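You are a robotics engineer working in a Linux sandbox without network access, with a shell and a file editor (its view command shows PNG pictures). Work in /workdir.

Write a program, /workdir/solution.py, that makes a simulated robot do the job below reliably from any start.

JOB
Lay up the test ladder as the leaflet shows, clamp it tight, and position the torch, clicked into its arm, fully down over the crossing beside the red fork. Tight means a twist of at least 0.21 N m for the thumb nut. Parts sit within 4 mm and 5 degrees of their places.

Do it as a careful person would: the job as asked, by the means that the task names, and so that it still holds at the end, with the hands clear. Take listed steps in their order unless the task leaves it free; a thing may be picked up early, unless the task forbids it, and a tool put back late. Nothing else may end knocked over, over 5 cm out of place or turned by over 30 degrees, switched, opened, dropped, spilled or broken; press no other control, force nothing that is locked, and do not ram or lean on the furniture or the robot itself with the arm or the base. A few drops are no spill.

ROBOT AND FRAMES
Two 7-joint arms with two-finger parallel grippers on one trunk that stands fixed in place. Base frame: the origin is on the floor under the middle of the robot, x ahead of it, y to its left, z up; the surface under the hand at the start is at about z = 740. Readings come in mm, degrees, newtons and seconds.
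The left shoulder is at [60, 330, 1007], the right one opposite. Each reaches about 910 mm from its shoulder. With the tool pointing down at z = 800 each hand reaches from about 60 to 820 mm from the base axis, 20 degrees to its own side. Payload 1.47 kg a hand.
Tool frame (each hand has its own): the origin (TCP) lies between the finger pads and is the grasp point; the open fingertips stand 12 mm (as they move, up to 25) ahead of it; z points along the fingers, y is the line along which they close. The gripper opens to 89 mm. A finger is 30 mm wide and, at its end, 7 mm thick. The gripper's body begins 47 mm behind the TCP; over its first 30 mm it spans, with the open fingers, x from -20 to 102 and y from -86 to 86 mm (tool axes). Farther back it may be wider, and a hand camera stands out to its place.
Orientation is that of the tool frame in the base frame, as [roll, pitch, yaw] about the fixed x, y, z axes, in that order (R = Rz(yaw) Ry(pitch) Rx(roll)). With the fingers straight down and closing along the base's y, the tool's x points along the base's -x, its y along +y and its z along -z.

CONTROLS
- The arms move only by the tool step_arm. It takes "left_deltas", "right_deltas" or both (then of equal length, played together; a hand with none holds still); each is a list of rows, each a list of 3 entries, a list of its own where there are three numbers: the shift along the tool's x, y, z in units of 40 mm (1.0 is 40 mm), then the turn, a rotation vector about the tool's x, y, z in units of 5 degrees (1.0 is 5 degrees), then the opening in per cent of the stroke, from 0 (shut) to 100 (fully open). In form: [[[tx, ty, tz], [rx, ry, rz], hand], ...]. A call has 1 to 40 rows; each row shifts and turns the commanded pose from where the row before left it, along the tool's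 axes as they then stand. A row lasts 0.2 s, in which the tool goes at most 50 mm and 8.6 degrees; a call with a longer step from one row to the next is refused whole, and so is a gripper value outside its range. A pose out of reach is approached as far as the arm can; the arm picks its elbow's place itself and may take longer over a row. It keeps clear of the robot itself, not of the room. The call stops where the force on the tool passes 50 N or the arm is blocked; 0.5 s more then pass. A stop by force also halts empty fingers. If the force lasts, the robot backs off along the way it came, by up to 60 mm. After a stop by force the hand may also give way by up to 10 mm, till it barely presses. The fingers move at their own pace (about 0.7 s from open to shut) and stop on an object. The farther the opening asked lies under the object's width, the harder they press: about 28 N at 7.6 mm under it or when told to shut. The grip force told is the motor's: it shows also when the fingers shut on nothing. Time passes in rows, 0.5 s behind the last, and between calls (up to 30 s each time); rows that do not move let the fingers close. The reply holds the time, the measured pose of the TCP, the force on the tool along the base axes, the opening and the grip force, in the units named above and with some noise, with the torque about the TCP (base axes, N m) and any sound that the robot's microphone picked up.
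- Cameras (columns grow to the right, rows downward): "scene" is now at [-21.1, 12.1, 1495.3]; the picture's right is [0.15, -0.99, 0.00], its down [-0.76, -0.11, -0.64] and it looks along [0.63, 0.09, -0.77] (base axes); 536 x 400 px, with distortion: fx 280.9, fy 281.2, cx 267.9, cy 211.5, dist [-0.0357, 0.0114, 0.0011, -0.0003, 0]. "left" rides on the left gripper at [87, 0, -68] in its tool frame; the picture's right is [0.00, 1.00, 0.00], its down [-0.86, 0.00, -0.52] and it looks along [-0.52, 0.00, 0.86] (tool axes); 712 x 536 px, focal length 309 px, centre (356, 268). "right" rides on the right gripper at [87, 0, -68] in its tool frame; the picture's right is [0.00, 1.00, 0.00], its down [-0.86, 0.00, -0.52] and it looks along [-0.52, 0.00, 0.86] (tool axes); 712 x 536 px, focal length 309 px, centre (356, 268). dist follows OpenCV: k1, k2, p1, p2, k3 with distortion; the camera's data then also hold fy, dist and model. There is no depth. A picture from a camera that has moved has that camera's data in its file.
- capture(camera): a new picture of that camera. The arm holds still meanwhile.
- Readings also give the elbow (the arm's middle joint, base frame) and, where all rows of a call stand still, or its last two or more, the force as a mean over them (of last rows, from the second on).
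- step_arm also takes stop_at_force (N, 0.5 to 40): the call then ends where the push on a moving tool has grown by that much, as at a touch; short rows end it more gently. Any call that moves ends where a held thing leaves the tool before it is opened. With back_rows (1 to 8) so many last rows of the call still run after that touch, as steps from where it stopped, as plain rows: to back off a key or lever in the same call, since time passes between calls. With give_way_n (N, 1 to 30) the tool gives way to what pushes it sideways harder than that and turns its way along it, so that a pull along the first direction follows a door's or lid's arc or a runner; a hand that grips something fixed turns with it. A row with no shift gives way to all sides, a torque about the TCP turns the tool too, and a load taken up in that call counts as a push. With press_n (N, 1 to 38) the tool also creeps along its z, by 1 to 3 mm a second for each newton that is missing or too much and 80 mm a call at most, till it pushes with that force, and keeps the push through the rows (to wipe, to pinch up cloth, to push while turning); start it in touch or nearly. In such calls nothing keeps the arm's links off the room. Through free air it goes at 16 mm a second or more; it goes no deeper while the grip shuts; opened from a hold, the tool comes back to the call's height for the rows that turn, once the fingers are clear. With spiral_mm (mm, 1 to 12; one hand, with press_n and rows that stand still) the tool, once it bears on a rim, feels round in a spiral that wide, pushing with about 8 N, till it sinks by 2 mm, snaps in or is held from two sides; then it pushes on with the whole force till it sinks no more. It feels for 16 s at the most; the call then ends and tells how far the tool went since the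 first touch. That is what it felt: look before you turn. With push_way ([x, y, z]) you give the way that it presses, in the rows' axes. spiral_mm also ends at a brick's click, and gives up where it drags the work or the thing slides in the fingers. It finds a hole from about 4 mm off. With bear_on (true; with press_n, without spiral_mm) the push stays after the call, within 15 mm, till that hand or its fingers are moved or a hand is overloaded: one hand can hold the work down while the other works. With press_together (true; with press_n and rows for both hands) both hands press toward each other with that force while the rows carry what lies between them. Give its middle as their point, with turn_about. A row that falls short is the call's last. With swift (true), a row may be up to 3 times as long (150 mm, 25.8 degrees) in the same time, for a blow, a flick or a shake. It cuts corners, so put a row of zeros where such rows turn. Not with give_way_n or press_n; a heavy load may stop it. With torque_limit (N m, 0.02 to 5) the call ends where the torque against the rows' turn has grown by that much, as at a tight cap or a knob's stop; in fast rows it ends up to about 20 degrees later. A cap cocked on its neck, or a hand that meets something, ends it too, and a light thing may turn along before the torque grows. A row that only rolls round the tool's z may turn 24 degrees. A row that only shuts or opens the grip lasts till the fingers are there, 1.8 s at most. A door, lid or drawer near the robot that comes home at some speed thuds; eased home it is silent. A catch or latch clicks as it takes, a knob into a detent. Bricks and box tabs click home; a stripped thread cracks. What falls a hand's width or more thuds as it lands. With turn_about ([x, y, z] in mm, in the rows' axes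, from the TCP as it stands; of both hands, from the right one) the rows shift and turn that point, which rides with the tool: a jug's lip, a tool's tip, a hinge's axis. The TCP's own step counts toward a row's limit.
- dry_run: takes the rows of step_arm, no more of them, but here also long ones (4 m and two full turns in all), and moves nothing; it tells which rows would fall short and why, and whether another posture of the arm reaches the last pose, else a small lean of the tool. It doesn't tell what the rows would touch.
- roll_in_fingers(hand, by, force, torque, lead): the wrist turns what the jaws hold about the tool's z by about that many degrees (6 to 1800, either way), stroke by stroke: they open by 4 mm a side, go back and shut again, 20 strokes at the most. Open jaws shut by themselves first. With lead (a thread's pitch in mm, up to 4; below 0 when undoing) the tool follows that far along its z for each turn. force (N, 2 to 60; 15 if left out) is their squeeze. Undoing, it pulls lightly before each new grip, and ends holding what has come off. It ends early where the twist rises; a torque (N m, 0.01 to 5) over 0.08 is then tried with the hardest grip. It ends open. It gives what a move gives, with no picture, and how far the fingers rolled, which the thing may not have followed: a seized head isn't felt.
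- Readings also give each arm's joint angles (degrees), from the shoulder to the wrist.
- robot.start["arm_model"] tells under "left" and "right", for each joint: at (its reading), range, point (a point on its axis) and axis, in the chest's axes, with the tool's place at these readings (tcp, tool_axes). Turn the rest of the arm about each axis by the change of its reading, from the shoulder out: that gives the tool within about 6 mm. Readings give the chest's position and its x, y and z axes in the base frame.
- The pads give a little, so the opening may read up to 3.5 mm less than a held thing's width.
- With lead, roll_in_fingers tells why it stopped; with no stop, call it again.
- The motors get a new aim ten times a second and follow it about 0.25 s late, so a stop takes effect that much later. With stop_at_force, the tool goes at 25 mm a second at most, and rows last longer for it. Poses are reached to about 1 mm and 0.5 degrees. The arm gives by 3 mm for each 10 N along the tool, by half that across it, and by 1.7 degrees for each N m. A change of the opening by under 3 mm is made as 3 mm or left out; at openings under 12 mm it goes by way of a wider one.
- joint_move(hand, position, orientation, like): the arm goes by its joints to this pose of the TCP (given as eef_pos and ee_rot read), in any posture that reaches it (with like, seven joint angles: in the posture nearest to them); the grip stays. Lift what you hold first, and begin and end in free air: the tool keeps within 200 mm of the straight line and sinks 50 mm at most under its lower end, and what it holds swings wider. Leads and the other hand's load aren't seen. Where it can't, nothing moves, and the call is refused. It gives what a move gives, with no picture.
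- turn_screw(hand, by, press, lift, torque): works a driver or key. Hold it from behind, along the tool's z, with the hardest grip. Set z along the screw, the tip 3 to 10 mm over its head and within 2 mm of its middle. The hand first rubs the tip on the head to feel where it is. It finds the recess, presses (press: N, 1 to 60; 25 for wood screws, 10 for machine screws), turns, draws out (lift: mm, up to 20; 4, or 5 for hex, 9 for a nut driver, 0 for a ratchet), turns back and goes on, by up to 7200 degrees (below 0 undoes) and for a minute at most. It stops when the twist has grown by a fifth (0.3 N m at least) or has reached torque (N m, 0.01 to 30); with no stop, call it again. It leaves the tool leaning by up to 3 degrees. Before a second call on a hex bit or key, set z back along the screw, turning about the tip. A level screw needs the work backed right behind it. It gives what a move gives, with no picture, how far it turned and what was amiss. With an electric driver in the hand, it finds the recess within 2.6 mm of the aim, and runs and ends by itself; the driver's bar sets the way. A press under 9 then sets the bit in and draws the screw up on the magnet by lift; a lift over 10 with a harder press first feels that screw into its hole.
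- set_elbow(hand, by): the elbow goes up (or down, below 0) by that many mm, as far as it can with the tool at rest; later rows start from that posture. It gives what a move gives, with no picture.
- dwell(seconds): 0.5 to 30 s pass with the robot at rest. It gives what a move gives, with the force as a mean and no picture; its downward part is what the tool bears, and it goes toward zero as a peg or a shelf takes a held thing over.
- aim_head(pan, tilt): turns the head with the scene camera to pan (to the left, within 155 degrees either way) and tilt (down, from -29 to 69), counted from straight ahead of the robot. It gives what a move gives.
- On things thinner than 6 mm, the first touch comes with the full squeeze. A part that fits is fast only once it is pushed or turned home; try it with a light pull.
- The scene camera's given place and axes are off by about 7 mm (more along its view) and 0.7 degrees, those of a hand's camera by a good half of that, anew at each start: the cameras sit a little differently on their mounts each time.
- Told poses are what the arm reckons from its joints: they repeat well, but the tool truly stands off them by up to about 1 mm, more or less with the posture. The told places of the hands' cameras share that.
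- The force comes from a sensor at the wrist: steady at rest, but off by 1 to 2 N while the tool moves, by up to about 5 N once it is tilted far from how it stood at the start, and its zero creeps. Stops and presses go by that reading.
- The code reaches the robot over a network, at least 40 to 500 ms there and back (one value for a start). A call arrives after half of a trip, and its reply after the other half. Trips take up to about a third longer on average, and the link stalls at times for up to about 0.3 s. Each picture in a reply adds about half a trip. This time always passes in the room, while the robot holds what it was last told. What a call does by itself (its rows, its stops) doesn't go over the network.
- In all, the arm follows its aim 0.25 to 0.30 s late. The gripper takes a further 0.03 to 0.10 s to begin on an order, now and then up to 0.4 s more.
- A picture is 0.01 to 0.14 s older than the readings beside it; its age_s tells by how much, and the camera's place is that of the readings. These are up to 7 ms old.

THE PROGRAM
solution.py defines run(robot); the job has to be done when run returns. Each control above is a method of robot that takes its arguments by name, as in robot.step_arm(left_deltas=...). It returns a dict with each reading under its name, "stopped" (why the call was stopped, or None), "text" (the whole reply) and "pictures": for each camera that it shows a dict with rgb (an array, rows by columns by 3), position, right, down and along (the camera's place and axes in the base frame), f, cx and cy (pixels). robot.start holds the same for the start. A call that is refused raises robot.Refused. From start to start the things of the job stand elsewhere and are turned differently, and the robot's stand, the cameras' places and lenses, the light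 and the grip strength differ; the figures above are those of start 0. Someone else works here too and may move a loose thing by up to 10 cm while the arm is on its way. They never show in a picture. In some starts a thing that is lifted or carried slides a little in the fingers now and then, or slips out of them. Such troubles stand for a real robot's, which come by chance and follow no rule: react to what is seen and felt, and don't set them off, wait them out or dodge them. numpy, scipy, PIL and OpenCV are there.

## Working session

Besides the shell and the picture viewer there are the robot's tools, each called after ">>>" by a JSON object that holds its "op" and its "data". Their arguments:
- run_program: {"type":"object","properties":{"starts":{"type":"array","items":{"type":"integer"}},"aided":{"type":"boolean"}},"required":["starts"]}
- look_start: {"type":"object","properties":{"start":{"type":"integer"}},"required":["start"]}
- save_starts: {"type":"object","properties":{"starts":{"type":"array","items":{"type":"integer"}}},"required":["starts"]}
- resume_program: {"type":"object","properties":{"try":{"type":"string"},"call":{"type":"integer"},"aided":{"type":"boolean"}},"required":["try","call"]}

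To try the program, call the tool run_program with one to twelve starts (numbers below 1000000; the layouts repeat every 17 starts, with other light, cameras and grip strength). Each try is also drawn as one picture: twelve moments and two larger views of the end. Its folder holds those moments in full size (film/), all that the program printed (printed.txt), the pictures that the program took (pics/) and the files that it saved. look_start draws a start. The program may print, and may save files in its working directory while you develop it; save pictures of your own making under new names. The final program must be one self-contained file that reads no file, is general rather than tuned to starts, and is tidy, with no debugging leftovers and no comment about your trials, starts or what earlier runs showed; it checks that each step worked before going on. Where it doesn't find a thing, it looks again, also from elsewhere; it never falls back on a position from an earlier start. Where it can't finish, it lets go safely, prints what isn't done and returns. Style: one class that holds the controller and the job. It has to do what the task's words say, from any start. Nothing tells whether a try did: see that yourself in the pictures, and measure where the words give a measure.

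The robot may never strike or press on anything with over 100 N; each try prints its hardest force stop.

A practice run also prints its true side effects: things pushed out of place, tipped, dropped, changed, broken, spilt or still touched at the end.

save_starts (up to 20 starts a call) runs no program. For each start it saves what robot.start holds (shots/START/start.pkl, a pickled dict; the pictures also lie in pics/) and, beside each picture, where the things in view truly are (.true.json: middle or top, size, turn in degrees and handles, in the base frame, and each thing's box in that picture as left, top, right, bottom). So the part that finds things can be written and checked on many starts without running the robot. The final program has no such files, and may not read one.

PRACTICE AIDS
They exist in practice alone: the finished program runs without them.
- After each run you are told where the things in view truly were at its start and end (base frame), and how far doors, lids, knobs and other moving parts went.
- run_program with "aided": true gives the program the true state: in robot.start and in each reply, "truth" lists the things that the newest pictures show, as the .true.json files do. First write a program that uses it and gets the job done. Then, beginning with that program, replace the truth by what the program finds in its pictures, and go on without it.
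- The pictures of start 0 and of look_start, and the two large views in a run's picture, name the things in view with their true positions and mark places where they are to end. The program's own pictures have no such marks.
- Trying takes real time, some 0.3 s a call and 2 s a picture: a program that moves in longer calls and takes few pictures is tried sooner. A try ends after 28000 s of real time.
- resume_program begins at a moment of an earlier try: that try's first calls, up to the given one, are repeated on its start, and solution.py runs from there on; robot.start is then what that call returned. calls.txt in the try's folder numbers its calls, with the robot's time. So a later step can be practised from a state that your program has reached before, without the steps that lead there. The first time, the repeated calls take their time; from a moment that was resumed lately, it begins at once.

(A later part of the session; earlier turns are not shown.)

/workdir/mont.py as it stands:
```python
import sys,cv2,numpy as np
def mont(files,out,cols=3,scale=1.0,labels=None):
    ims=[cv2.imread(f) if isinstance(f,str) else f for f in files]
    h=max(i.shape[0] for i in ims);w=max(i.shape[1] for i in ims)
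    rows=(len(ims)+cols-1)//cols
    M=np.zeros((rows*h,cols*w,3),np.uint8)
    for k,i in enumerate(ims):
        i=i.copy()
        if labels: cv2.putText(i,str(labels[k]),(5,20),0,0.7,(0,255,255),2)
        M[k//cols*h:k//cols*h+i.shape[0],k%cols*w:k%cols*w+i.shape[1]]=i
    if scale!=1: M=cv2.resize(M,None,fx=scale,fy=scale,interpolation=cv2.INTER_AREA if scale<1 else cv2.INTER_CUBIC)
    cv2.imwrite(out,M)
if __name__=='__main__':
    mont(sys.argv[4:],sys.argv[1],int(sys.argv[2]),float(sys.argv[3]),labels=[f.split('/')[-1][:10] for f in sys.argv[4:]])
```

```bash
cd /workdir; cat > lib0.py <<'E'
import numpy as np, pickle
from scipy.spatial.transform import Rotation as Rot
def Rz(a): return Rot.from_euler('z',a,degrees=True).as_matrix()
def Ry(a): return Rot.from_euler('y',a,degrees=True).as_matrix()
def Rx(a): return Rot.from_euler('x',a,degrees=True).as_matrix()
DOWN=np.diag([-1.,1,-1])
class C:
    def __init__(s,robot):
        s.r=robot; s.last=robot.start; s.grip={'left':100,'right':100}
        s.cmd={h:s.meas(h) for h in ('left','right')}
    def meas(s,h):
        return np.array(s.last[h+'_eef_pos'],float), Rot.from_euler('xyz',s.last[h+'_ee_rot'],degrees=True).as_matrix()
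    def rows(s,h,p,R,g=None,step=40,ang=7):
        p0,R0=s.meas(h); p=np.array(p,float)
        if g is not None: s.grip[h]=g
        rv=Rot.from_matrix(R0.T@R).as_rotvec(degrees=True)
        n=int(max(1,np.ceil(np.linalg.norm(p-p0)/step),np.ceil(np.linalg.norm(rv)/ang)))
        out=[];Rc=R0
        for i in range(n):
            out.append([list(Rc.T@(p-p0)/n/40),list(rv/n/5),s.grip[h]])
            Rc=Rc@Rot.from_rotvec(rv/n,degrees=True).as_matrix()
        return out
    def move(s,h,p,R=None,g=None,step=40,ang=7,**k):
        if R is None: R=s.meas(h)[1]
        rows=s.rows(h,p,R,g,step,ang)
        for i in range(0,len(rows),40):
            s.last=s.r.step_arm(**{h+'_deltas':rows[i:i+40]},**k)
            if s.last['stopped']: print('stopped',s.last['stopped']); break
        q,Q=s.meas(h)
        print(h,'->',np.round(p,1),'err',np.round(q-p,1),round(np.degrees(Rot.from_matrix(Q.T@R).magnitude()),1),'F',s.last[h+'_ft_force'],'gap',s.last[h+'_finger_gap'],'t',s.last['time'])
        return s.last
    def cap(s,c):
        r=s.r.capture(camera=c); return r['pictures'][c]
E
cat > solution.py <<'E'
import sys; sys.path.insert(0,'/workdir')
from lib0 import *
def run(robot):
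    c=C(robot)
    r=c.move('left',[600,130,1000],Ry(-30)@DOWN)
    print(r['text']); print(r.keys(), r['pictures'].keys())
    r=robot.capture(camera='left'); print(r['text']); print(r.keys())
    for y in (40,130,220):
        c.move('left',[720,y,960],Ry(-35)@DOWN); c.cap('left')
    for y in (220,130,40):
        c.move('left',[730,y,880],Ry(-35)@DOWN); c.cap('left')
    c.move('left',[500,400,1050],DOWN); c.cap('left')
    c.cap('scene')
E
```

```text
(no output)
```

>>> {"op": "run_program", "data": {"starts": [0], "aided": true}}

```text
start 0: the program ran to its end; ended at 23 s after 17 calls; force stops 0; side effects: none; picture: runs/002_start0/film.png
truly, at the start (base frame, mm): locating pin middle [704.0, 116.0, 758.0], turned -125.0 degrees; locating pin middle [769.0, 289.0, 763.0], turned 152.0 degrees; locating pin middle [699.0, 292.0, 763.0], turned -24.0 degrees; locating pin middle [693.0, -60.0, 763.0], turned 153.0 degrees; long curved bar middle [602.0, 541.0, 747.0], turned 169.0 degrees; short curved bar middle [590.0, 408.0, 759.0], turned 0.0 degrees; ladder rung middle [420.0, -339.0, 756.0], turned 5.0 degrees; ladder rung middle [470.0, -343.0, 756.0], turned 9.0 degrees; ladder rung middle [515.0, -337.0, 756.0], turned -5.0 degrees; ladder rung middle [548.0, -318.0, 756.0], turned -1.0 degrees; ladder rung middle [586.0, -318.0, 756.0], turned -10.0 degrees; ladder rung middle [722.0, -252.0, 744.0], turned -15.0 degrees; ladder rung middle [784.0, -204.0, 744.0], turned -2.0 degrees; clamp strap middle [590.0, 346.0, 757.0], turned 0.0 degrees; thumb nut middle [598.0, 24.0, 768.0], turned 118.0 degrees; thumb nut middle [718.0, 67.0, 767.0], turned 43.0 degrees
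truly, at the end (base frame, mm): locating pin middle [704.0, 116.0, 758.0], turned -125.0 degrees; locating pin middle [769.0, 289.0, 763.0], turned 152.0 degrees; locating pin middle [699.0, 292.0, 763.0], turned -24.0 degrees; locating pin middle [693.0, -60.0, 763.0], turned 153.0 degrees; long curved bar middle [602.0, 541.0, 747.0], turned 169.0 degrees; short curved bar middle [590.0, 408.0, 759.0], turned 0.0 degrees; ladder rung middle [420.0, -339.0, 756.0], turned 5.0 degrees; ladder rung middle [470.0, -343.0, 756.0], turned 9.0 degrees; ladder rung middle [515.0, -337.0, 756.0], turned -5.0 degrees; ladder rung middle [548.0, -318.0, 756.0], turned -1.0 degrees; ladder rung middle [586.0, -318.0, 756.0], turned -10.0 degrees; ladder rung middle [722.0, -252.0, 744.0], turned -15.0 degrees; ladder rung middle [784.0, -204.0, 744.0], turned -2.0 degrees; clamp strap middle [590.0, 346.0, 757.0], turned 0.0 degrees; thumb nut middle [598.0, 24.0, 768.0], turned 118.0 degrees; thumb nut middle [718.0, 67.0, 767.0], turned 43.0 degrees
left -> [ 600  130 1000] err [-1.  -0.8  0.7] 0.3 F [-0.4, -0.2, 0.2] gap 88.8 t 1.7
time: 1.7
left_eef_pos: [599.0, 129.2, 1000.7]
left_ee_rot: [179.9, 29.7, -180.0]
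left_ft_force: [-0.4, -0.2, 0.2]
left_ft_torque: [0.03, -0.05, 0.02]
left_finger_gap: 88.8
left_finger_force: 0.1
left_joint angles: [28.0, 2.1, -5.2, 119.3, -20.7, 32.6, -142.1]
left_elbow: [118.0, 304.2, 1297.9]
right_eef_pos: [396.4, -239.3, 1113.1]
right_ee_rot: [-180.0, 0.2, 179.9]
right_ft_force: [-0.4, 0.0, 0.0]
right_ft_torque: [0.0, -0.06, -0.01]
right_finger_gap: 88.8
right_finger_force: 0.1
right_joint angles: [77.5, -37.9, -41.6, 115.3, -24.2, 94.3, -139.4]
right_elbow: [62.0, -482.9, 1262.0]
left joints allow a turn about the tool's z of: [30.0, -310.0]
chest position: [-0.1, 0.0, 1007.2]
chest axes: [[1.0, 0.0, 0.0001], [0.0, 1.0, 0.0], [-0.0001, 0.0, 1.0]]
head pan, tilt: [8.5, 50.5]
dict_keys(['stopped', 'text', 'time', 'left_eef_pos', 'left_ee_rot', 'left_ft_force', 'left_ft_torque', 'left_finger_gap', 'left_finger_force', 'left_joint angles', 'left_elbow', 'right_eef_pos', 'right_ee_rot', 'right_ft_force', 'right_ft_torque', 'right_finger_gap', 'right_finger_force', 'right_joint angles', 'right_elbow', "left joints allow a turn about the tool's z of", 'chest position', 'chest axes', 'head pan, tilt', 'truth', 'pictures']) dict_keys([])
taken
dict_keys(['stopped', 'text', 'taken', 'truth', 'pictures'])
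left -> [720  40 960] err [ 0.5 -0.2 -0.5] 0.3 F [-0.3, -0.4, -0.2] gap 88.8 t 4.1
left -> [720 130 960] err [ 0.5 -1.5  0.9] 0.3 F [-0.2, -0.1, -0.2] gap 88.8 t 6.8
left -> [720 220 960] err [ 0.2  0.7 -0.4] 0.2 F [-0.2, -0.4, -0.2] gap 88.8 t 9.6
left -> [730 220 880] err [-0.3  1.8  0.8] 0.1 F [-0.3, -0.1, -0.1] gap 88.8 t 12.3
left -> [730 130 880] err [-0.5  0.6 -0.2] 0.2 F [-0.4, -0.2, -0.2] gap 88.8 t 15.0
left -> [730  40 880] err [-0.4 -0.6 -0.1] 0.3 F [-0.2, -0.5, -0.3] gap 88.8 t 17.1
left -> [ 500  400 1050] err [ 0.3 -0.6 -0.4] 0.1 F [-0.2, -0.1, 0.2] gap 88.8 t 22.1
```

```bash
cd /workdir; ls runs/002_start0 runs/002_start0/pics; cat runs/002_start0/calls.txt; python3 -c "
import cv2,glob
from mont import *
fs=sorted(glob.glob('runs/002_start0/pics/*left.png'))
print(fs)
mont([cv2.rotate(cv2.imread(f),cv2.ROTATE_180) for f in fs[2:8]],'v/a.png',3,0.9)
"
```

```text
runs/002_start0:
calls.txt
film
film.png
pics
printed.txt
solution.py

runs/002_start0/pics:
000_left.json
000_left.png
000_right.json
000_right.png
000_scene.json
000_scene.png
002_left.json
002_left.png
004_left.json
004_left.png
007_left.json
007_left.png
009_left.json
009_left.png
012_left.json
012_left.png
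014_left.json
014_left.png
016_left.json
016_left.png
019_left.json
019_left.png
021_scene.json
021_scene.png
1 1.7 s step_arm
2 2.0 s capture
3 4.1 s step_arm
4 4.4 s capture
5 6.8 s step_arm
6 7.2 s capture
7 9.6 s step_arm
8 9.9 s capture
9 12.3 s step_arm
10 12.6 s capture
11 15.0 s step_arm
12 15.3 s capture
13 17.1 s step_arm
14 17.4 s capture
15 22.1 s step_arm
16 22.5 s capture
17 22.9 s capture
['runs/002_start0/pics/000_left.png', 'runs/002_start0/pics/002_left.png', 'runs/002_start0/pics/004_left.png', 'runs/002_start0/pics/007_left.png', 'runs/002_start0/pics/009_left.png', 'runs/002_start0/pics/012_left.png', 'runs/002_start0/pics/014_left.png', 'runs/002_start0/pics/016_left.png', 'runs/002_start0/pics/019_left.png']
```

View /workdir/v/a.png

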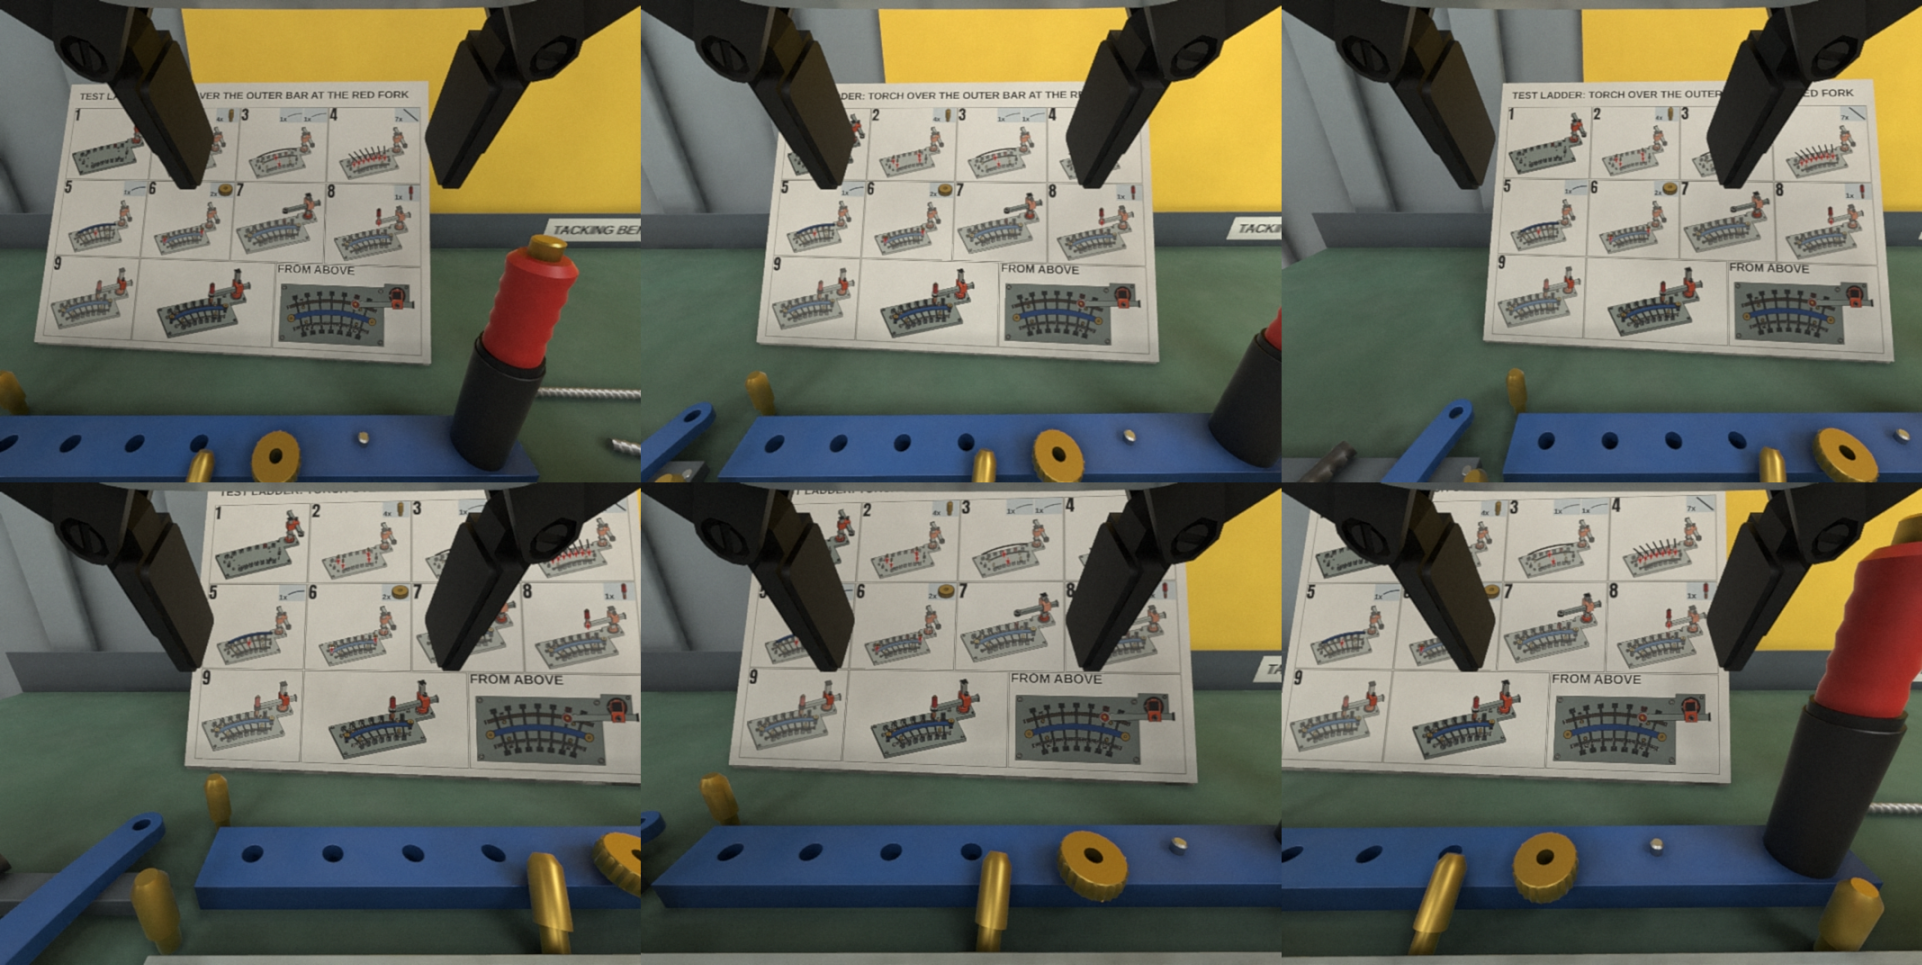

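View /workdir/runs/002_start0/film.png

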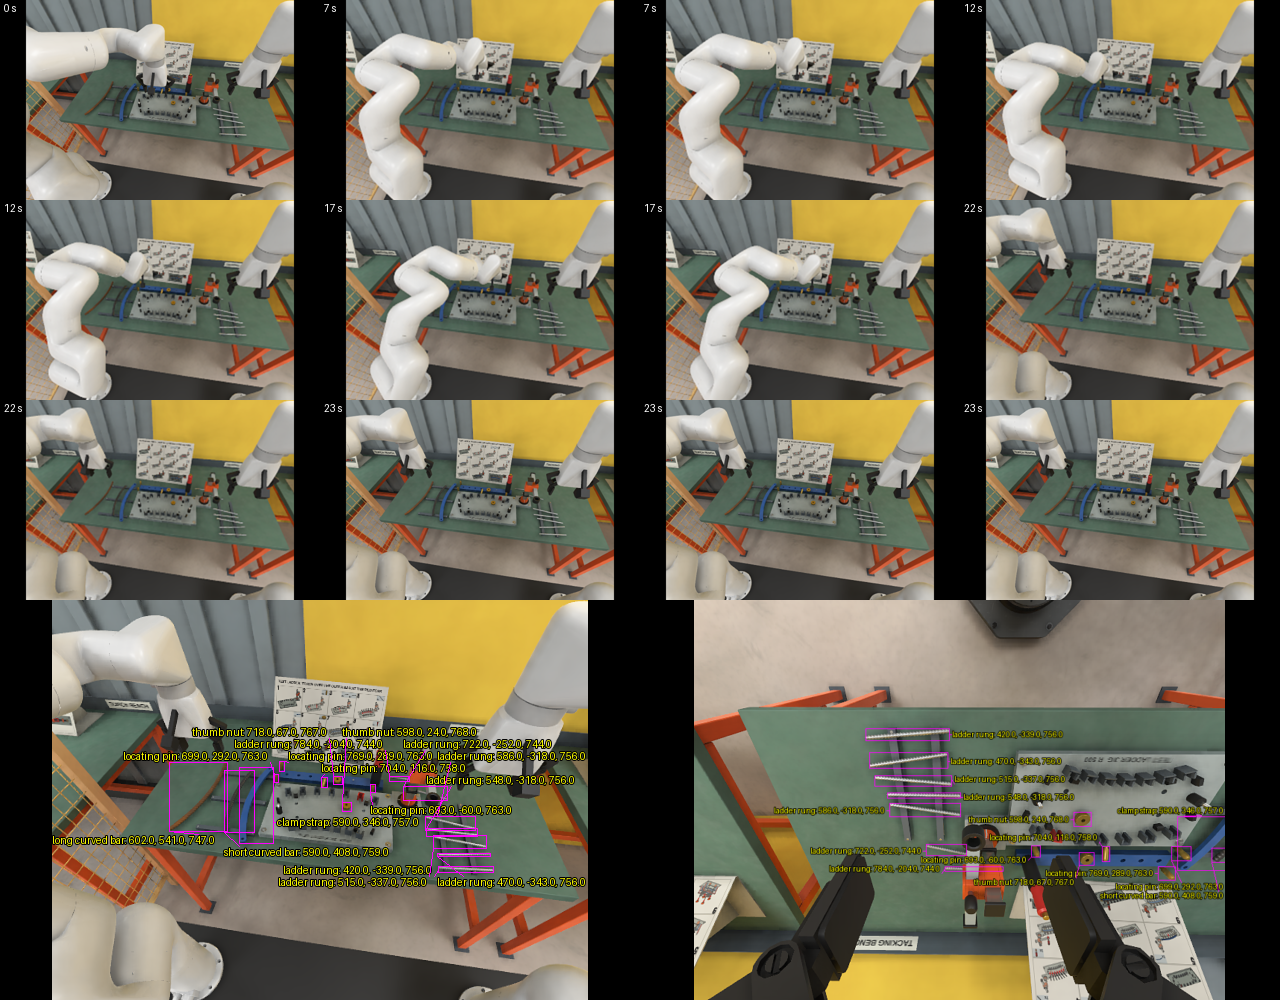

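```bash
cd /workdir; cat > geo.py <<'E'
import numpy as np, json, cv2
class Pic:
    def __init__(s,f):
        f=f.replace('.png','').replace('.json','')
        s.d=json.load(open(f+'.json')); s.bgr=cv2.imread(f+'.png')
        s.p=np.array(s.d['position']); s.R=np.array([s.d['right'],s.d['down'],s.d['along']]); s.f=s.d['f']; s.c=np.array([s.d['cx'],s.d['cy']])
    def ray(s,u,v):
        d=s.R.T@np.array([(u-s.c[0])/s.f,(v-s.c[1])/s.f,1]); return d/np.linalg.norm(d)
    def atz(s,u,v,z):
        d=s.ray(u,v); return s.p+d*(z-s.p[2])/d[2]
    def proj(s,P):
        q=(np.asarray(P,float)-s.p)@s.R.T
        return q[...,:2]/q[...,2:]*s.f+s.c
    def plane(s,o,ex,ey,w,h,k):
        # w,h mm ; k px per mm
        a,b=np.meshgrid(np.arange(int(w*k))/k,np.arange(int(h*k))/k)
        P=np.array(o,float)+a[...,None]*np.array(ex,float)+b[...,None]*np.array(ey,float)
        uv=s.proj(P).astype(np.float32)
        return cv2.remap(s.bgr,uv[...,0],uv[...,1],cv2.INTER_CUBIC)
    def top(s,x0,x1,y0,y1,z,k):
        # up = +x, left = +y
        return s.plane([x1,y1,z],[0,-1,0],[-1,0,0],y1-y0,x1-x0,k)
def tri(obs):
    A=np.zeros((3,3));b=np.zeros(3)
    for p,(u,v) in obs:
        d=p.ray(u,v);M=np.eye(3)-np.outer(d,d);A+=M;b+=M@p.p
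    X=np.linalg.solve(A,b)
    return X,[np.round(p.proj(X)-uv,1) for p,uv in obs]
E
python3 -c "
from geo import *
a=Pic('runs/002_start0/pics/004_left');b=Pic('runs/002_start0/pics/007_left');c=Pic('runs/002_start0/pics/009_left')
def un(x,y,i): return (711-(x/0.9-712*i),535-y/0.9)
print(tri([(a,un(35,342,0)),(b,un(757,343,1)),(c,un(1484,340,2))]))
print(tri([(a,un(430,362,0)),(b,un(1158,360,1)),(c,un(1893,360,2))]))
print(tri([(a,un(428,81,0)),(c,un(1872,80,2))]))
print(tri([(a,un(72,85,0)),(c,un(1503,83,2))]))
"
```

```text
(array([842.76661437, 349.1537761 , 743.84314468]), [array([-0.1,  0.3]), array([-0. ,  0.4]), array([ 0.1, -0.6])])
(array([815.92720864, -68.37511784, 744.67350134]), [array([0. , 0.4]), array([-0.1, -0.4]), array([0., 0.])])
(array([ 966.15030984,  -79.42612343, 1003.47730562]), [array([ 0.1, -0.5]), array([-0.2,  0.5])])
(array([ 991.93799767,  339.36932691, 1003.00554647]), [array([0.2, 0.4]), array([-0.1, -0.4])])
```

```bash
cd /workdir; cat >> lib0.py <<'E'
CAMP=np.array([87,0,-68.]); CAMA=np.array([-0.517,0,0.856])
def lookat(T,dist,R):
    return np.array(T,float)-R@(CAMP+CAMA*dist)
E
cat > solution.py <<'E'
import sys; sys.path.insert(0,'/workdir')
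from lib0 import *
def run(robot):
    c=C(robot)
    o=np.array([842.8,349.2,744]);ex=np.array([815.9,-68.4,744.])-o;ey=np.array([992,339.4,1003.])-o
    R=Rz(-3.6)@Ry(-27)@DOWN
    c.move('left',[650,200,1050],R)
    for v,us in ((0.78,(.14,.38,.62,.86)),(0.48,(.86,.62,.38,.14)),(0.2,(.14,.42,.78))):
        for u in us:
            RR=R if v>0.3 else Rz(-3.6)@Ry(-15)@DOWN
            if v<0.3 and u>0.7: RR=Rz(-20)@Ry(-15)@DOWN
            c.move('left',lookat(o+u*ex+(v+0.04)*ey,140,RR),RR); c.cap('left')
    c.move('left',[650,200,1100],R)
    c.move('left',[500,400,1050],DOWN)
E
```

```text
(no output)
```

>>> {"op": "run_program", "data": {"starts": [0]}}

```text
start 0: the program ran to its end; ended at 28 s after 25 calls; force stops 0; side effects: none; picture: runs/003_start0/film.png
truly, at the start (base frame, mm): locating pin middle [704.0, 116.0, 758.0], turned -125.0 degrees; locating pin middle [769.0, 289.0, 763.0], turned 152.0 degrees; locating pin middle [699.0, 292.0, 763.0], turned -24.0 degrees; locating pin middle [693.0, -60.0, 763.0], turned 153.0 degrees; long curved bar middle [602.0, 541.0, 747.0], turned 169.0 degrees; short curved bar middle [590.0, 408.0, 759.0], turned 0.0 degrees; ladder rung middle [420.0, -339.0, 756.0], turned 5.0 degrees; ladder rung middle [470.0, -343.0, 756.0], turned 9.0 degrees; ladder rung middle [515.0, -337.0, 756.0], turned -5.0 degrees; ladder rung middle [548.0, -318.0, 756.0], turned -1.0 degrees; ladder rung middle [586.0, -318.0, 756.0], turned -10.0 degrees; ladder rung middle [722.0, -252.0, 744.0], turned -15.0 degrees; ladder rung middle [784.0, -204.0, 744.0], turned -2.0 degrees; clamp strap middle [590.0, 346.0, 757.0], turned 0.0 degrees; thumb nut middle [598.0, 24.0, 768.0], turned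 118.0 degrees; thumb nut middle [718.0, 67.0, 767.0], turned 43.0 degrees
truly, at the end (base frame, mm): locating pin middle [704.0, 116.0, 758.0], turned -125.0 degrees; locating pin middle [769.0, 289.0, 763.0], turned 152.0 degrees; locating pin middle [699.0, 292.0, 763.0], turned -24.0 degrees; locating pin middle [693.0, -60.0, 763.0], turned 153.0 degrees; long curved bar middle [602.0, 541.0, 747.0], turned 169.0 degrees; short curved bar middle [590.0, 408.0, 759.0], turned 0.0 degrees; ladder rung middle [420.0, -339.0, 756.0], turned 5.0 degrees; ladder rung middle [470.0, -343.0, 756.0], turned 9.0 degrees; ladder rung middle [515.0, -337.0, 756.0], turned -5.0 degrees; ladder rung middle [548.0, -318.0, 756.0], turned -1.0 degrees; ladder rung middle [586.0, -318.0, 756.0], turned -10.0 degrees; ladder rung middle [722.0, -252.0, 744.0], turned -15.0 degrees; ladder rung middle [784.0, -204.0, 744.0], turned -2.0 degrees; clamp strap middle [590.0, 346.0, 757.0], turned 0.0 degrees; thumb nut middle [598.0, 24.0, 768.0], turned 118.0 degrees; thumb nut middle [718.0, 67.0, 767.0], turned 43.0 degrees
left -> [ 650  200 1050] err [-0.5  0.4 -0.3] 0.1 F [-0.2, -0.1, 0.0] gap 88.8 t 2.2
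left -> [ 950.9  283.4 1009.2] err [-97.8 -27.3  13.2] 0.1 F [-0.1, -0.3, -0.2] gap 88.8 t 4.5
left -> [ 944.4  183.1 1009.2] err [-91.4  72.4  12.9] 0.1 F [-0.1, 0.0, -0.1] gap 88.8 t 6.1
left -> [ 938.    82.9 1009.2] err [-84.8 170.7  12.3] 0.1 F [0.0, 0.0, -0.2] gap 88.8 t 7.6
left -> [ 931.5  -17.3 1009.2] err [-78.1 267.   11.9] 0.1 F [0.0, -0.1, -0.1] gap 88.8 t 9.2
left -> [886.8 -14.4 931.5] err [-32.9 254.3  85.7] 0.2 F [-0.3, -0.3, -0.2] gap 88.8 t 10.7
left -> [893.2  85.9 931.5] err [-38.5 144.5  77.9] 0.2 F [0.0, 0.1, -0.2] gap 88.8 t 12.4
left -> [899.7 186.1 931.5] err [-43.2  41.   73.6] 0.3 F [-0.3, 0.0, -0.2] gap 88.8 t 13.9
left -> [906.1 286.3 931.5] err [-46.7 -52.6  65. ] 0.2 F [-0.2, 0.0, -0.1] gap 88.8 t 16.3
left -> [875.5 288.3 860. ] err [-16.6 -49.4 126.1] 11.3 F [-0.2, 0.1, 0.0] gap 88.8 t 17.8
left -> [868.  171.4 860. ] err [ -9.5  65.2 118.4] 10.7 F [-0.4, -0.1, -0.2] gap 88.8 t 20.1
left -> [858.3  20.9 860. ] err [ -1.5 205.8 112.7] 19.1 F [0.0, -0.2, -0.9] gap 88.8 t 21.7
left -> [ 650  200 1100] err [ 0.5 -0.5  0.9] 0.3 F [-0.4, 0.1, 0.1] gap 88.8 t 24.9
left -> [ 500  400 1050] err [ 0.  -0.8 -0.5] 0.3 F [-0.4, -0.4, -0.1] gap 88.8 t 27.5
```

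```bash
cd /workdir; python3 -c "
from mont import *
mont(['shots/1/pics/000_left.png','shots/1/pics/000_right.png'],'v/a.png',2,1)
"
```

```text
(no output)
```

View /workdir/v/a.png

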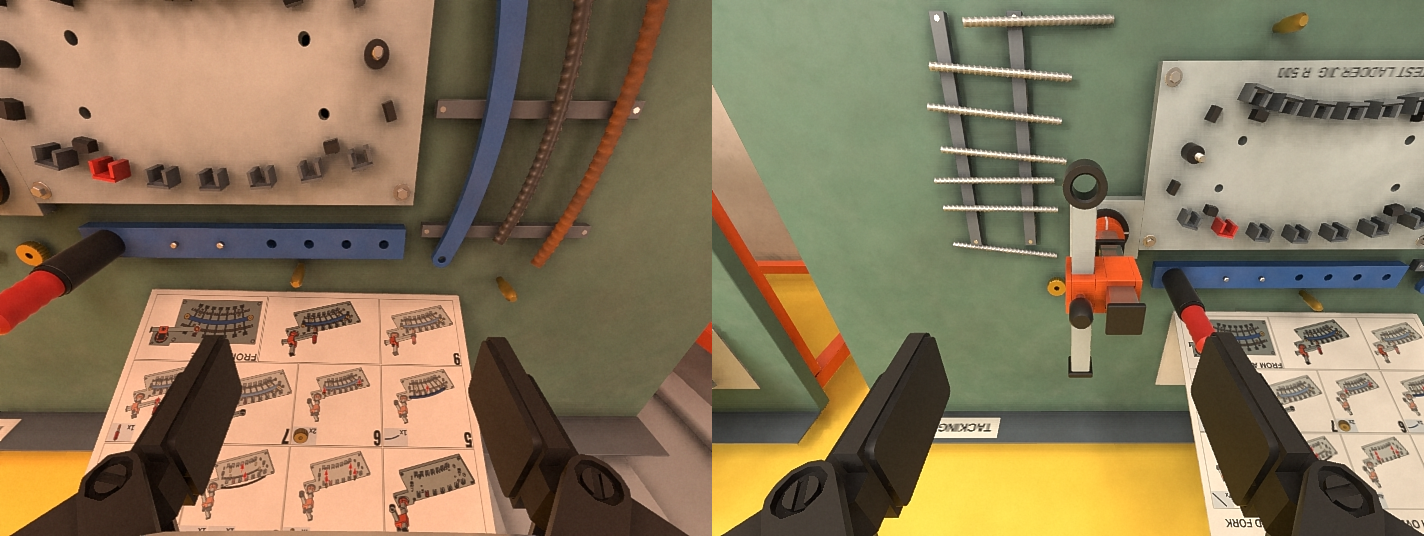

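```bash
cd /workdir; python3 -c "
from geo import *
a=Pic('shots/1/pics/000_left')
print(a.atz(459,293,744),a.atz(151,290,744))
b=Pic('shots/1/pics/000_right')
print(b.atz(1112-712,228,760))
"
cat > solution.py <<'E'
import sys; sys.path.insert(0,'/workdir')
from lib0 import *
def run(robot):
    c=C(robot)
    o=np.array([622.,67,744]);ex=np.array([-6,-420,0.]);ey=np.array([149,-2,259.])
    R=Ry(-27)@DOWN
    c.move('left',[450,150,1100],DOWN)
    c.move('right',[500,-150,1080],R)
    for v,us in ((0.78,(.14,.38,.62,.86)),(0.48,(.86,.62,.38,.14)),(0.2,(.14,.42,.78))):
        for u in us:
            RR=R if v>0.3 else Ry(-15)@DOWN
            c.move('right',lookat(o+u*ex+(v+0.04)*ey,140,RR),RR); c.cap('right')
    c.move('right',[550,-250,1100],R)
E
```

```text
[620.56046873  69.45704784 744.        ] [ 615.86013562 -352.6218101   744.        ]
[ 448.82375359 -469.61852451  760.        ]
```

>>> {"op": "run_program", "data": {"starts": [1]}}

```text
start 1: the program ran to its end; ended at 26 s after 25 calls; force stops 0; side effects: none; picture: runs/004_start1/film.png
truly, at the start (base frame, mm): locating pin middle [594.0, 119.0, 763.0], turned 53.0 degrees; locating pin middle [246.0, -55.0, 763.0], turned 103.0 degrees; locating pin middle [225.0, -308.0, 763.0], turned -133.0 degrees; locating pin middle [575.0, -145.0, 763.0], turned 56.0 degrees; long curved bar middle [390.0, 165.0, 759.0], turned 0.0 degrees; short curved bar middle [390.0, 108.0, 759.0], turned 0.0 degrees; ladder rung middle [220.0, -561.0, 754.0], turned 2.0 degrees; ladder rung middle [264.0, -606.0, 756.0], turned -4.0 degrees; ladder rung middle [306.0, -618.0, 756.0], turned -6.0 degrees; ladder rung middle [352.0, -612.0, 756.0], turned -6.0 degrees; ladder rung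 middle [384.0, -628.0, 756.0], turned 0.0 degrees; ladder rung middle [422.0, -624.0, 756.0], turned -1.0 degrees; ladder rung middle [492.0, -627.0, 744.0], turned -8.0 degrees; clamp strap middle [390.0, 46.0, 757.0], turned 0.0 degrees; thumb nut middle [555.0, -551.0, 748.0], turned 120.0 degrees; thumb nut middle [554.0, -479.0, 748.0], turned 167.0 degrees
truly, at the end (base frame, mm): locating pin middle [594.0, 119.0, 763.0], turned 53.0 degrees; locating pin middle [575.0, -145.0, 763.0], turned 56.0 degrees; long curved bar middle [390.0, 165.0, 759.0], turned 0.0 degrees; short curved bar middle [390.0, 108.0, 759.0], turned 0.0 degrees; ladder rung middle [220.0, -561.0, 754.0], turned 2.0 degrees; ladder rung middle [264.0, -606.0, 756.0], turned -4.0 degrees; ladder rung middle [306.0, -618.0, 756.0], turned -6.0 degrees; ladder rung middle [352.0, -612.0, 756.0], turned -6.0 degrees; ladder rung middle [384.0, -628.0, 756.0], turned 0.0 degrees; ladder rung middle [422.0, -624.0, 756.0], turned -1.0 degrees; ladder rung middle [492.0, -627.0, 744.0], turned -8.0 degrees; clamp strap middle [390.0, 46.0, 757.0], turned 0.0 degrees; thumb nut middle [555.0, -551.0, 748.0], turned 120.0 degrees; thumb nut middle [554.0, -479.0, 748.0], turned 167.0 degrees; tacking torch middle [535.0, -370.0, 837.0], turned -90.0 degrees; leaflet middle [712.0, -144.0, 873.0], turned -91.0 degrees
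truly, parts that move: jig carriage slides from 0 (shut) to 40 (open) mm: -0 at the start, -0 to -0 on the way, -0 at the end; jig mast turns from 0 (shut) to 110 (open) degrees: 0 at the start, 0 to 0 on the way, 0 at the end
left -> [ 450  150 1100] err [-0.5  0.6 -0.2] 0.2 F [-0.1, 0.2, 0.3] gap 88.9 t 2.0
right -> [ 500 -150 1080] err [-0.7 -0.9  0.2] 0.3 F [-0.1, 0.2, -0.4] gap 88.9 t 5.6
right -> [ 732.8    6.6 1009.2] err [-46.5 -30.   14.4] 0.3 F [0.1, 0.1, -0.2] gap 88.9 t 8.4
right -> [ 731.4  -94.2 1009.2] err [0.7 1.2 0.4] 0.2 F [0.1, -0.1, -0.1] gap 88.9 t 10.6
right -> [ 730.  -195.  1009.2] err [-0.7  1.3 -0.7] 0.2 F [0.1, 0.1, -0.2] gap 88.9 t 11.9
right -> [ 728.5 -295.8 1009.2] err [ 1.2 -1.8  0.5] 0.3 F [0.1, 0.1, 0.0] gap 88.9 t 14.1
right -> [ 683.8 -295.2  931.5] err [-0.9 -0.7  0.9] 0.2 F [0.2, 0.1, -0.1] gap 88.9 t 15.4
right -> [ 685.3 -194.4  931.5] err [ 0.3  0.4 -0.2] 0.2 F [0.0, 0.0, -0.2] gap 88.9 t 16.9
right -> [686.7 -93.6 931.5] err [ 0.  -0.8 -0.9] 0.3 F [0.0, -0.7, -0.3] gap 88.9 t 18.2
right -> [688.1   7.2 931.5] err [  0.3 -16.9   0.8] 0.3 F [0.1, 0.0, -0.1] gap 88.9 t 19.8
right -> [657.6   7.7 860. ] err [ 26.3 -15.7  64. ] 10.6 F [0.2, 0.0, 0.0] gap 88.9 t 20.7
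right -> [ 655.9 -109.9  860. ] err [ 0.6 -0.3 -0.5] 0.4 F [0.2, 0.5, 0.1] gap 88.9 t 22.3
right -> [ 653.8 -261.1  860. ] err [-0.4 -0.3  0.7] 0.2 F [0.2, 0.1, -0.2] gap 88.9 t 23.9
right -> [ 550 -250 1100] err [ 0.8 -0.1  0. ] 0.1 F [0.2, -0.1, -0.1] gap 88.9 t 26.0
```

```bash
cd /workdir; python3 -c "
import cv2,glob
from mont import *
from geo import *
fs=sorted(glob.glob('runs/004_start1/pics/*right.png'))[1:]
o=np.array([620.5,69.5,744]);ex=np.array([-4.7,-422,0.])/422;ey=np.array([149,-2,259.])/299
cells=[(0.14,.78),(.38,.78),(.62,.78),(.86,.78),(.86,.48),(.62,.48),(.38,.48),(.14,.48),(.14,.18),(.42,.18),(.78,.18)]
out=[]
for f,(u,v) in zip(fs,cells):
    p=Pic(f); c=o+ex*420*u+ey*297*v
    out.append(p.plane(c-ex*70+ey*52,ex,-ey,140,104,4))
order=[0,1,2,3,7,6,5,4,8,9,10]
mont([out[i] for i in order[:6]],'v/a.png',3,1)
mont([out[i] for i in order[6:]],'v/b.png',3,1)
"
```

```text
(no output)
```

View /workdir/v/a.png

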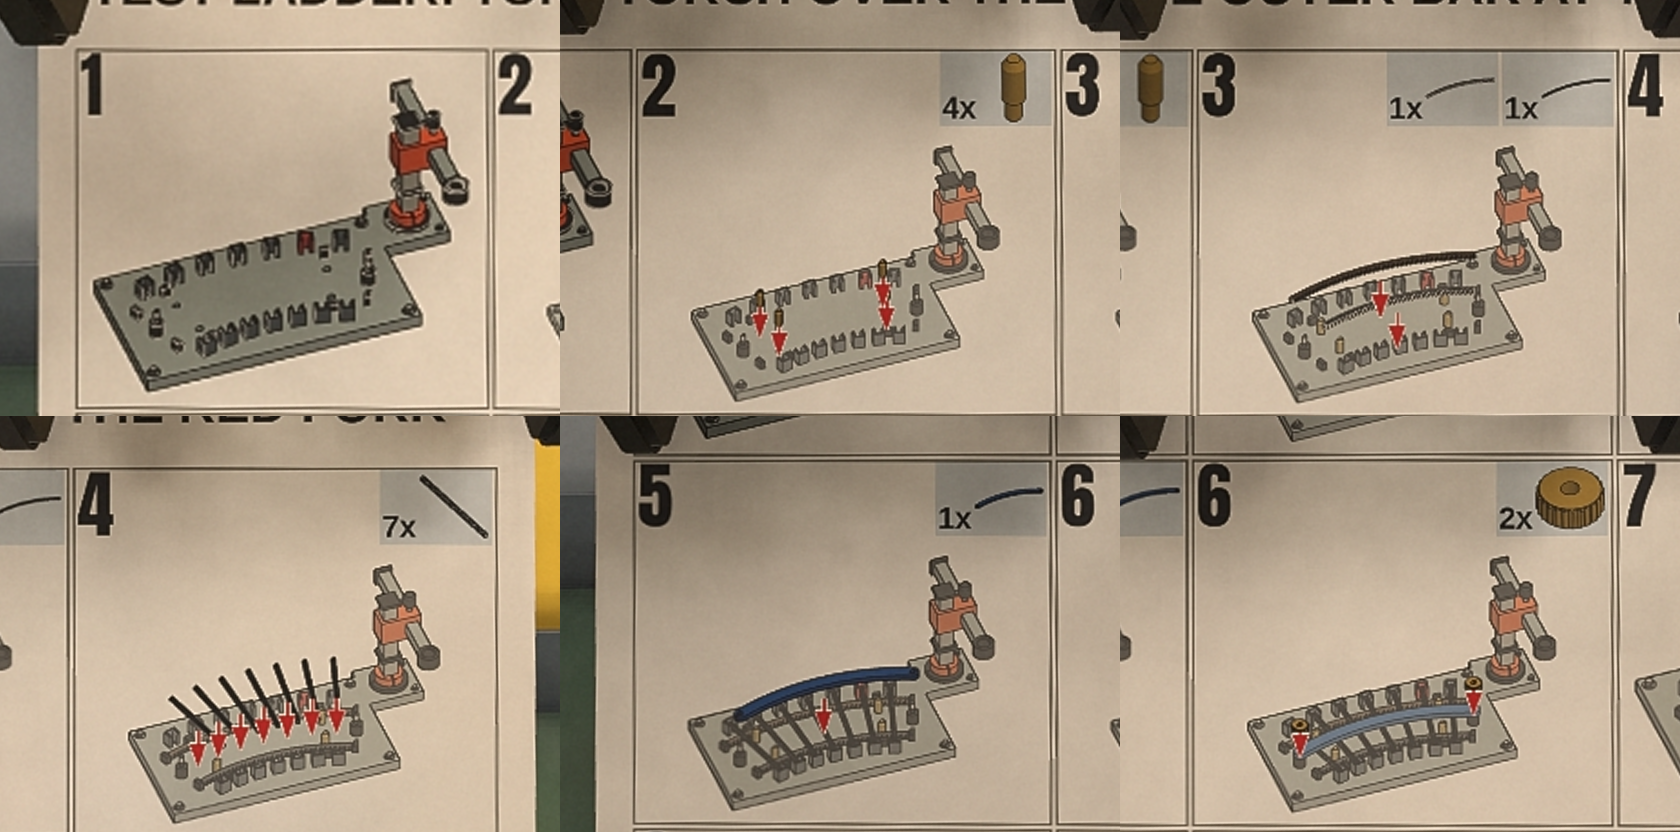

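View /workdir/v/b.png

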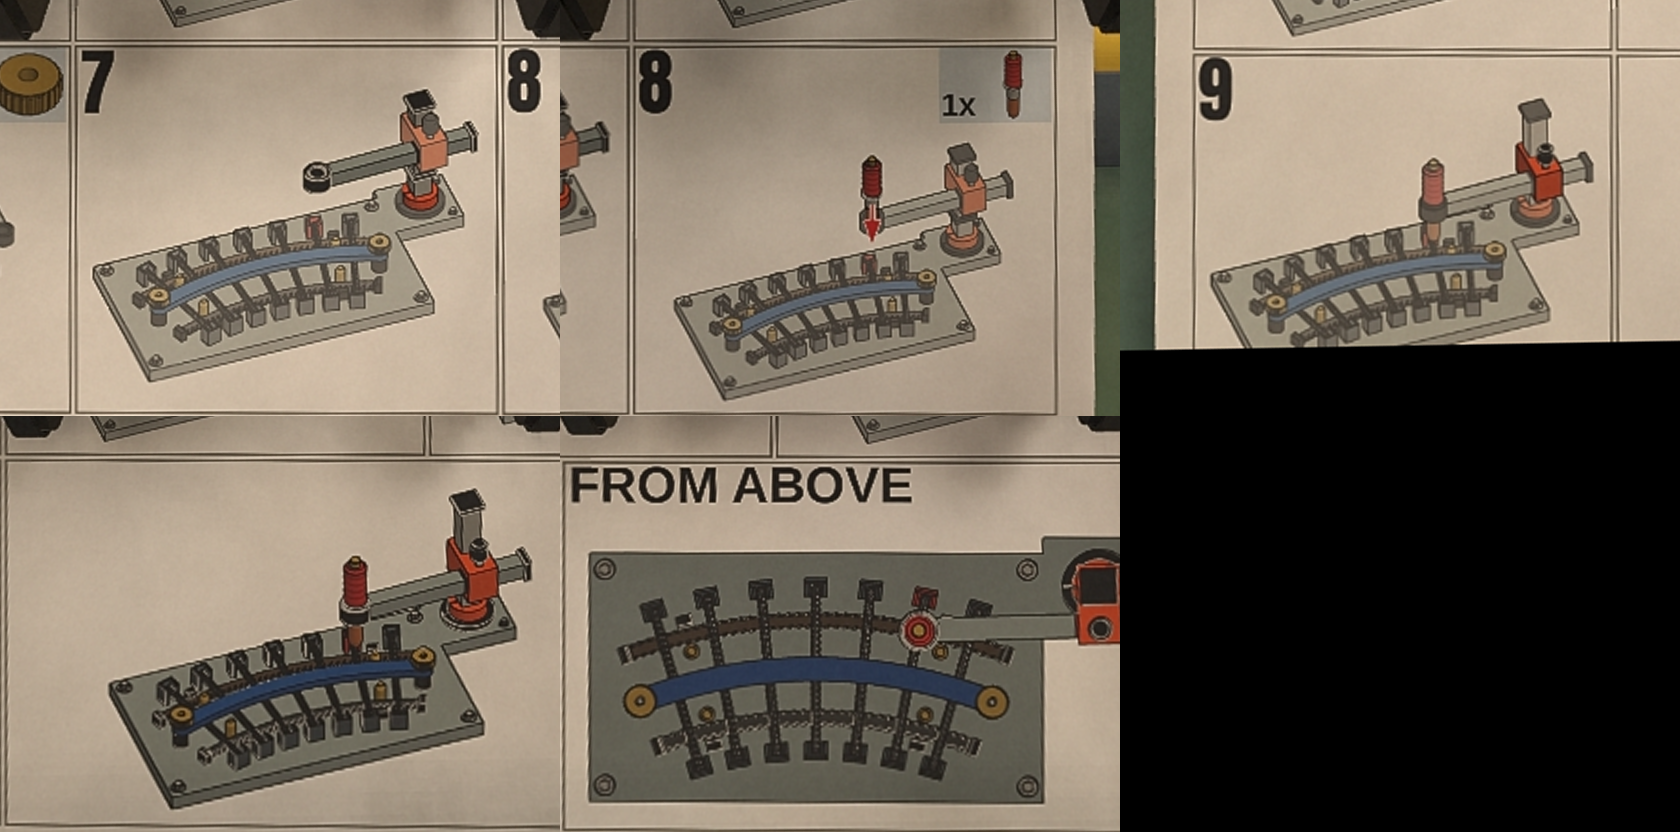

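```bash
cd /workdir
cat > solution.py <<'E'
import sys; sys.path.insert(0,'/workdir')
from lib0 import *
def run(robot):
    c=C(robot)
    J=np.array([490.,23,760])
    c.move('left',[400,350,1100],DOWN)
    h='right'
    for yaw,pitch,d,T in ((0,25,330,J),(0,0,330,J),(60,15,330,J),(-60,15,330,J),(90,25,330,J),(0,25,220,J+[0,100,0]),(0,25,220,J+[0,0,0]),(0,25,220,J+[0,-100,0]),(0,0,220,J+[0,-100,0]),(0,0,220,J+[0,100,0])):
        R=Rz(yaw)@Ry(pitch)@DOWN
        c.move(h,lookat(T,d,R),R); c.cap(h)
    S=J+[85,-280,0]
    c.move(h,[450,-150,1080],DOWN)
    for yaw,pitch,d,T in ((0,28,400,S),(0,-20,330,S+[0,0,80]),(0,-40,330,S+[0,0,80]),(60,-25,330,S+[0,0,80]),(90,-35,330,S+[0,0,80]),(90,0,350,S+[0,0,80]),(0,10,350,S+[0,0,80]),(-60,-10,330,S+[0,0,80])):
        R=Rz(yaw)@Ry(pitch)@DOWN
        p=lookat(T,d,R)
        q=c.meas(h)[0]
        c.move(h,[q[0],q[1],max(q[2],1050)])
        c.move(h,[p[0],p[1],max(p[2],1050)],R)
        c.move(h,p,R); c.cap(h)
    q=c.meas(h)[0]
    c.move(h,[q[0],q[1],max(q[2],1050)])
    c.move(h,[400,-400,1100],DOWN)
    h='left'
    for yaw,pitch,d,T in ((0,25,330,J),(0,0,330,J),(60,15,330,J),(-60,15,330,J),(-90,25,330,J),(0,25,330,J+[0,350,0]),(0,0,330,J+[0,350,0]),(0,25,300,J+[180,0,0]),(0,-20,300,J+[180,-120,60])):
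        R=Rz(yaw)@Ry(pitch)@DOWN
        c.move(h,lookat(T,d,R),R); c.cap(h)
E
```

```text
(no output)
```

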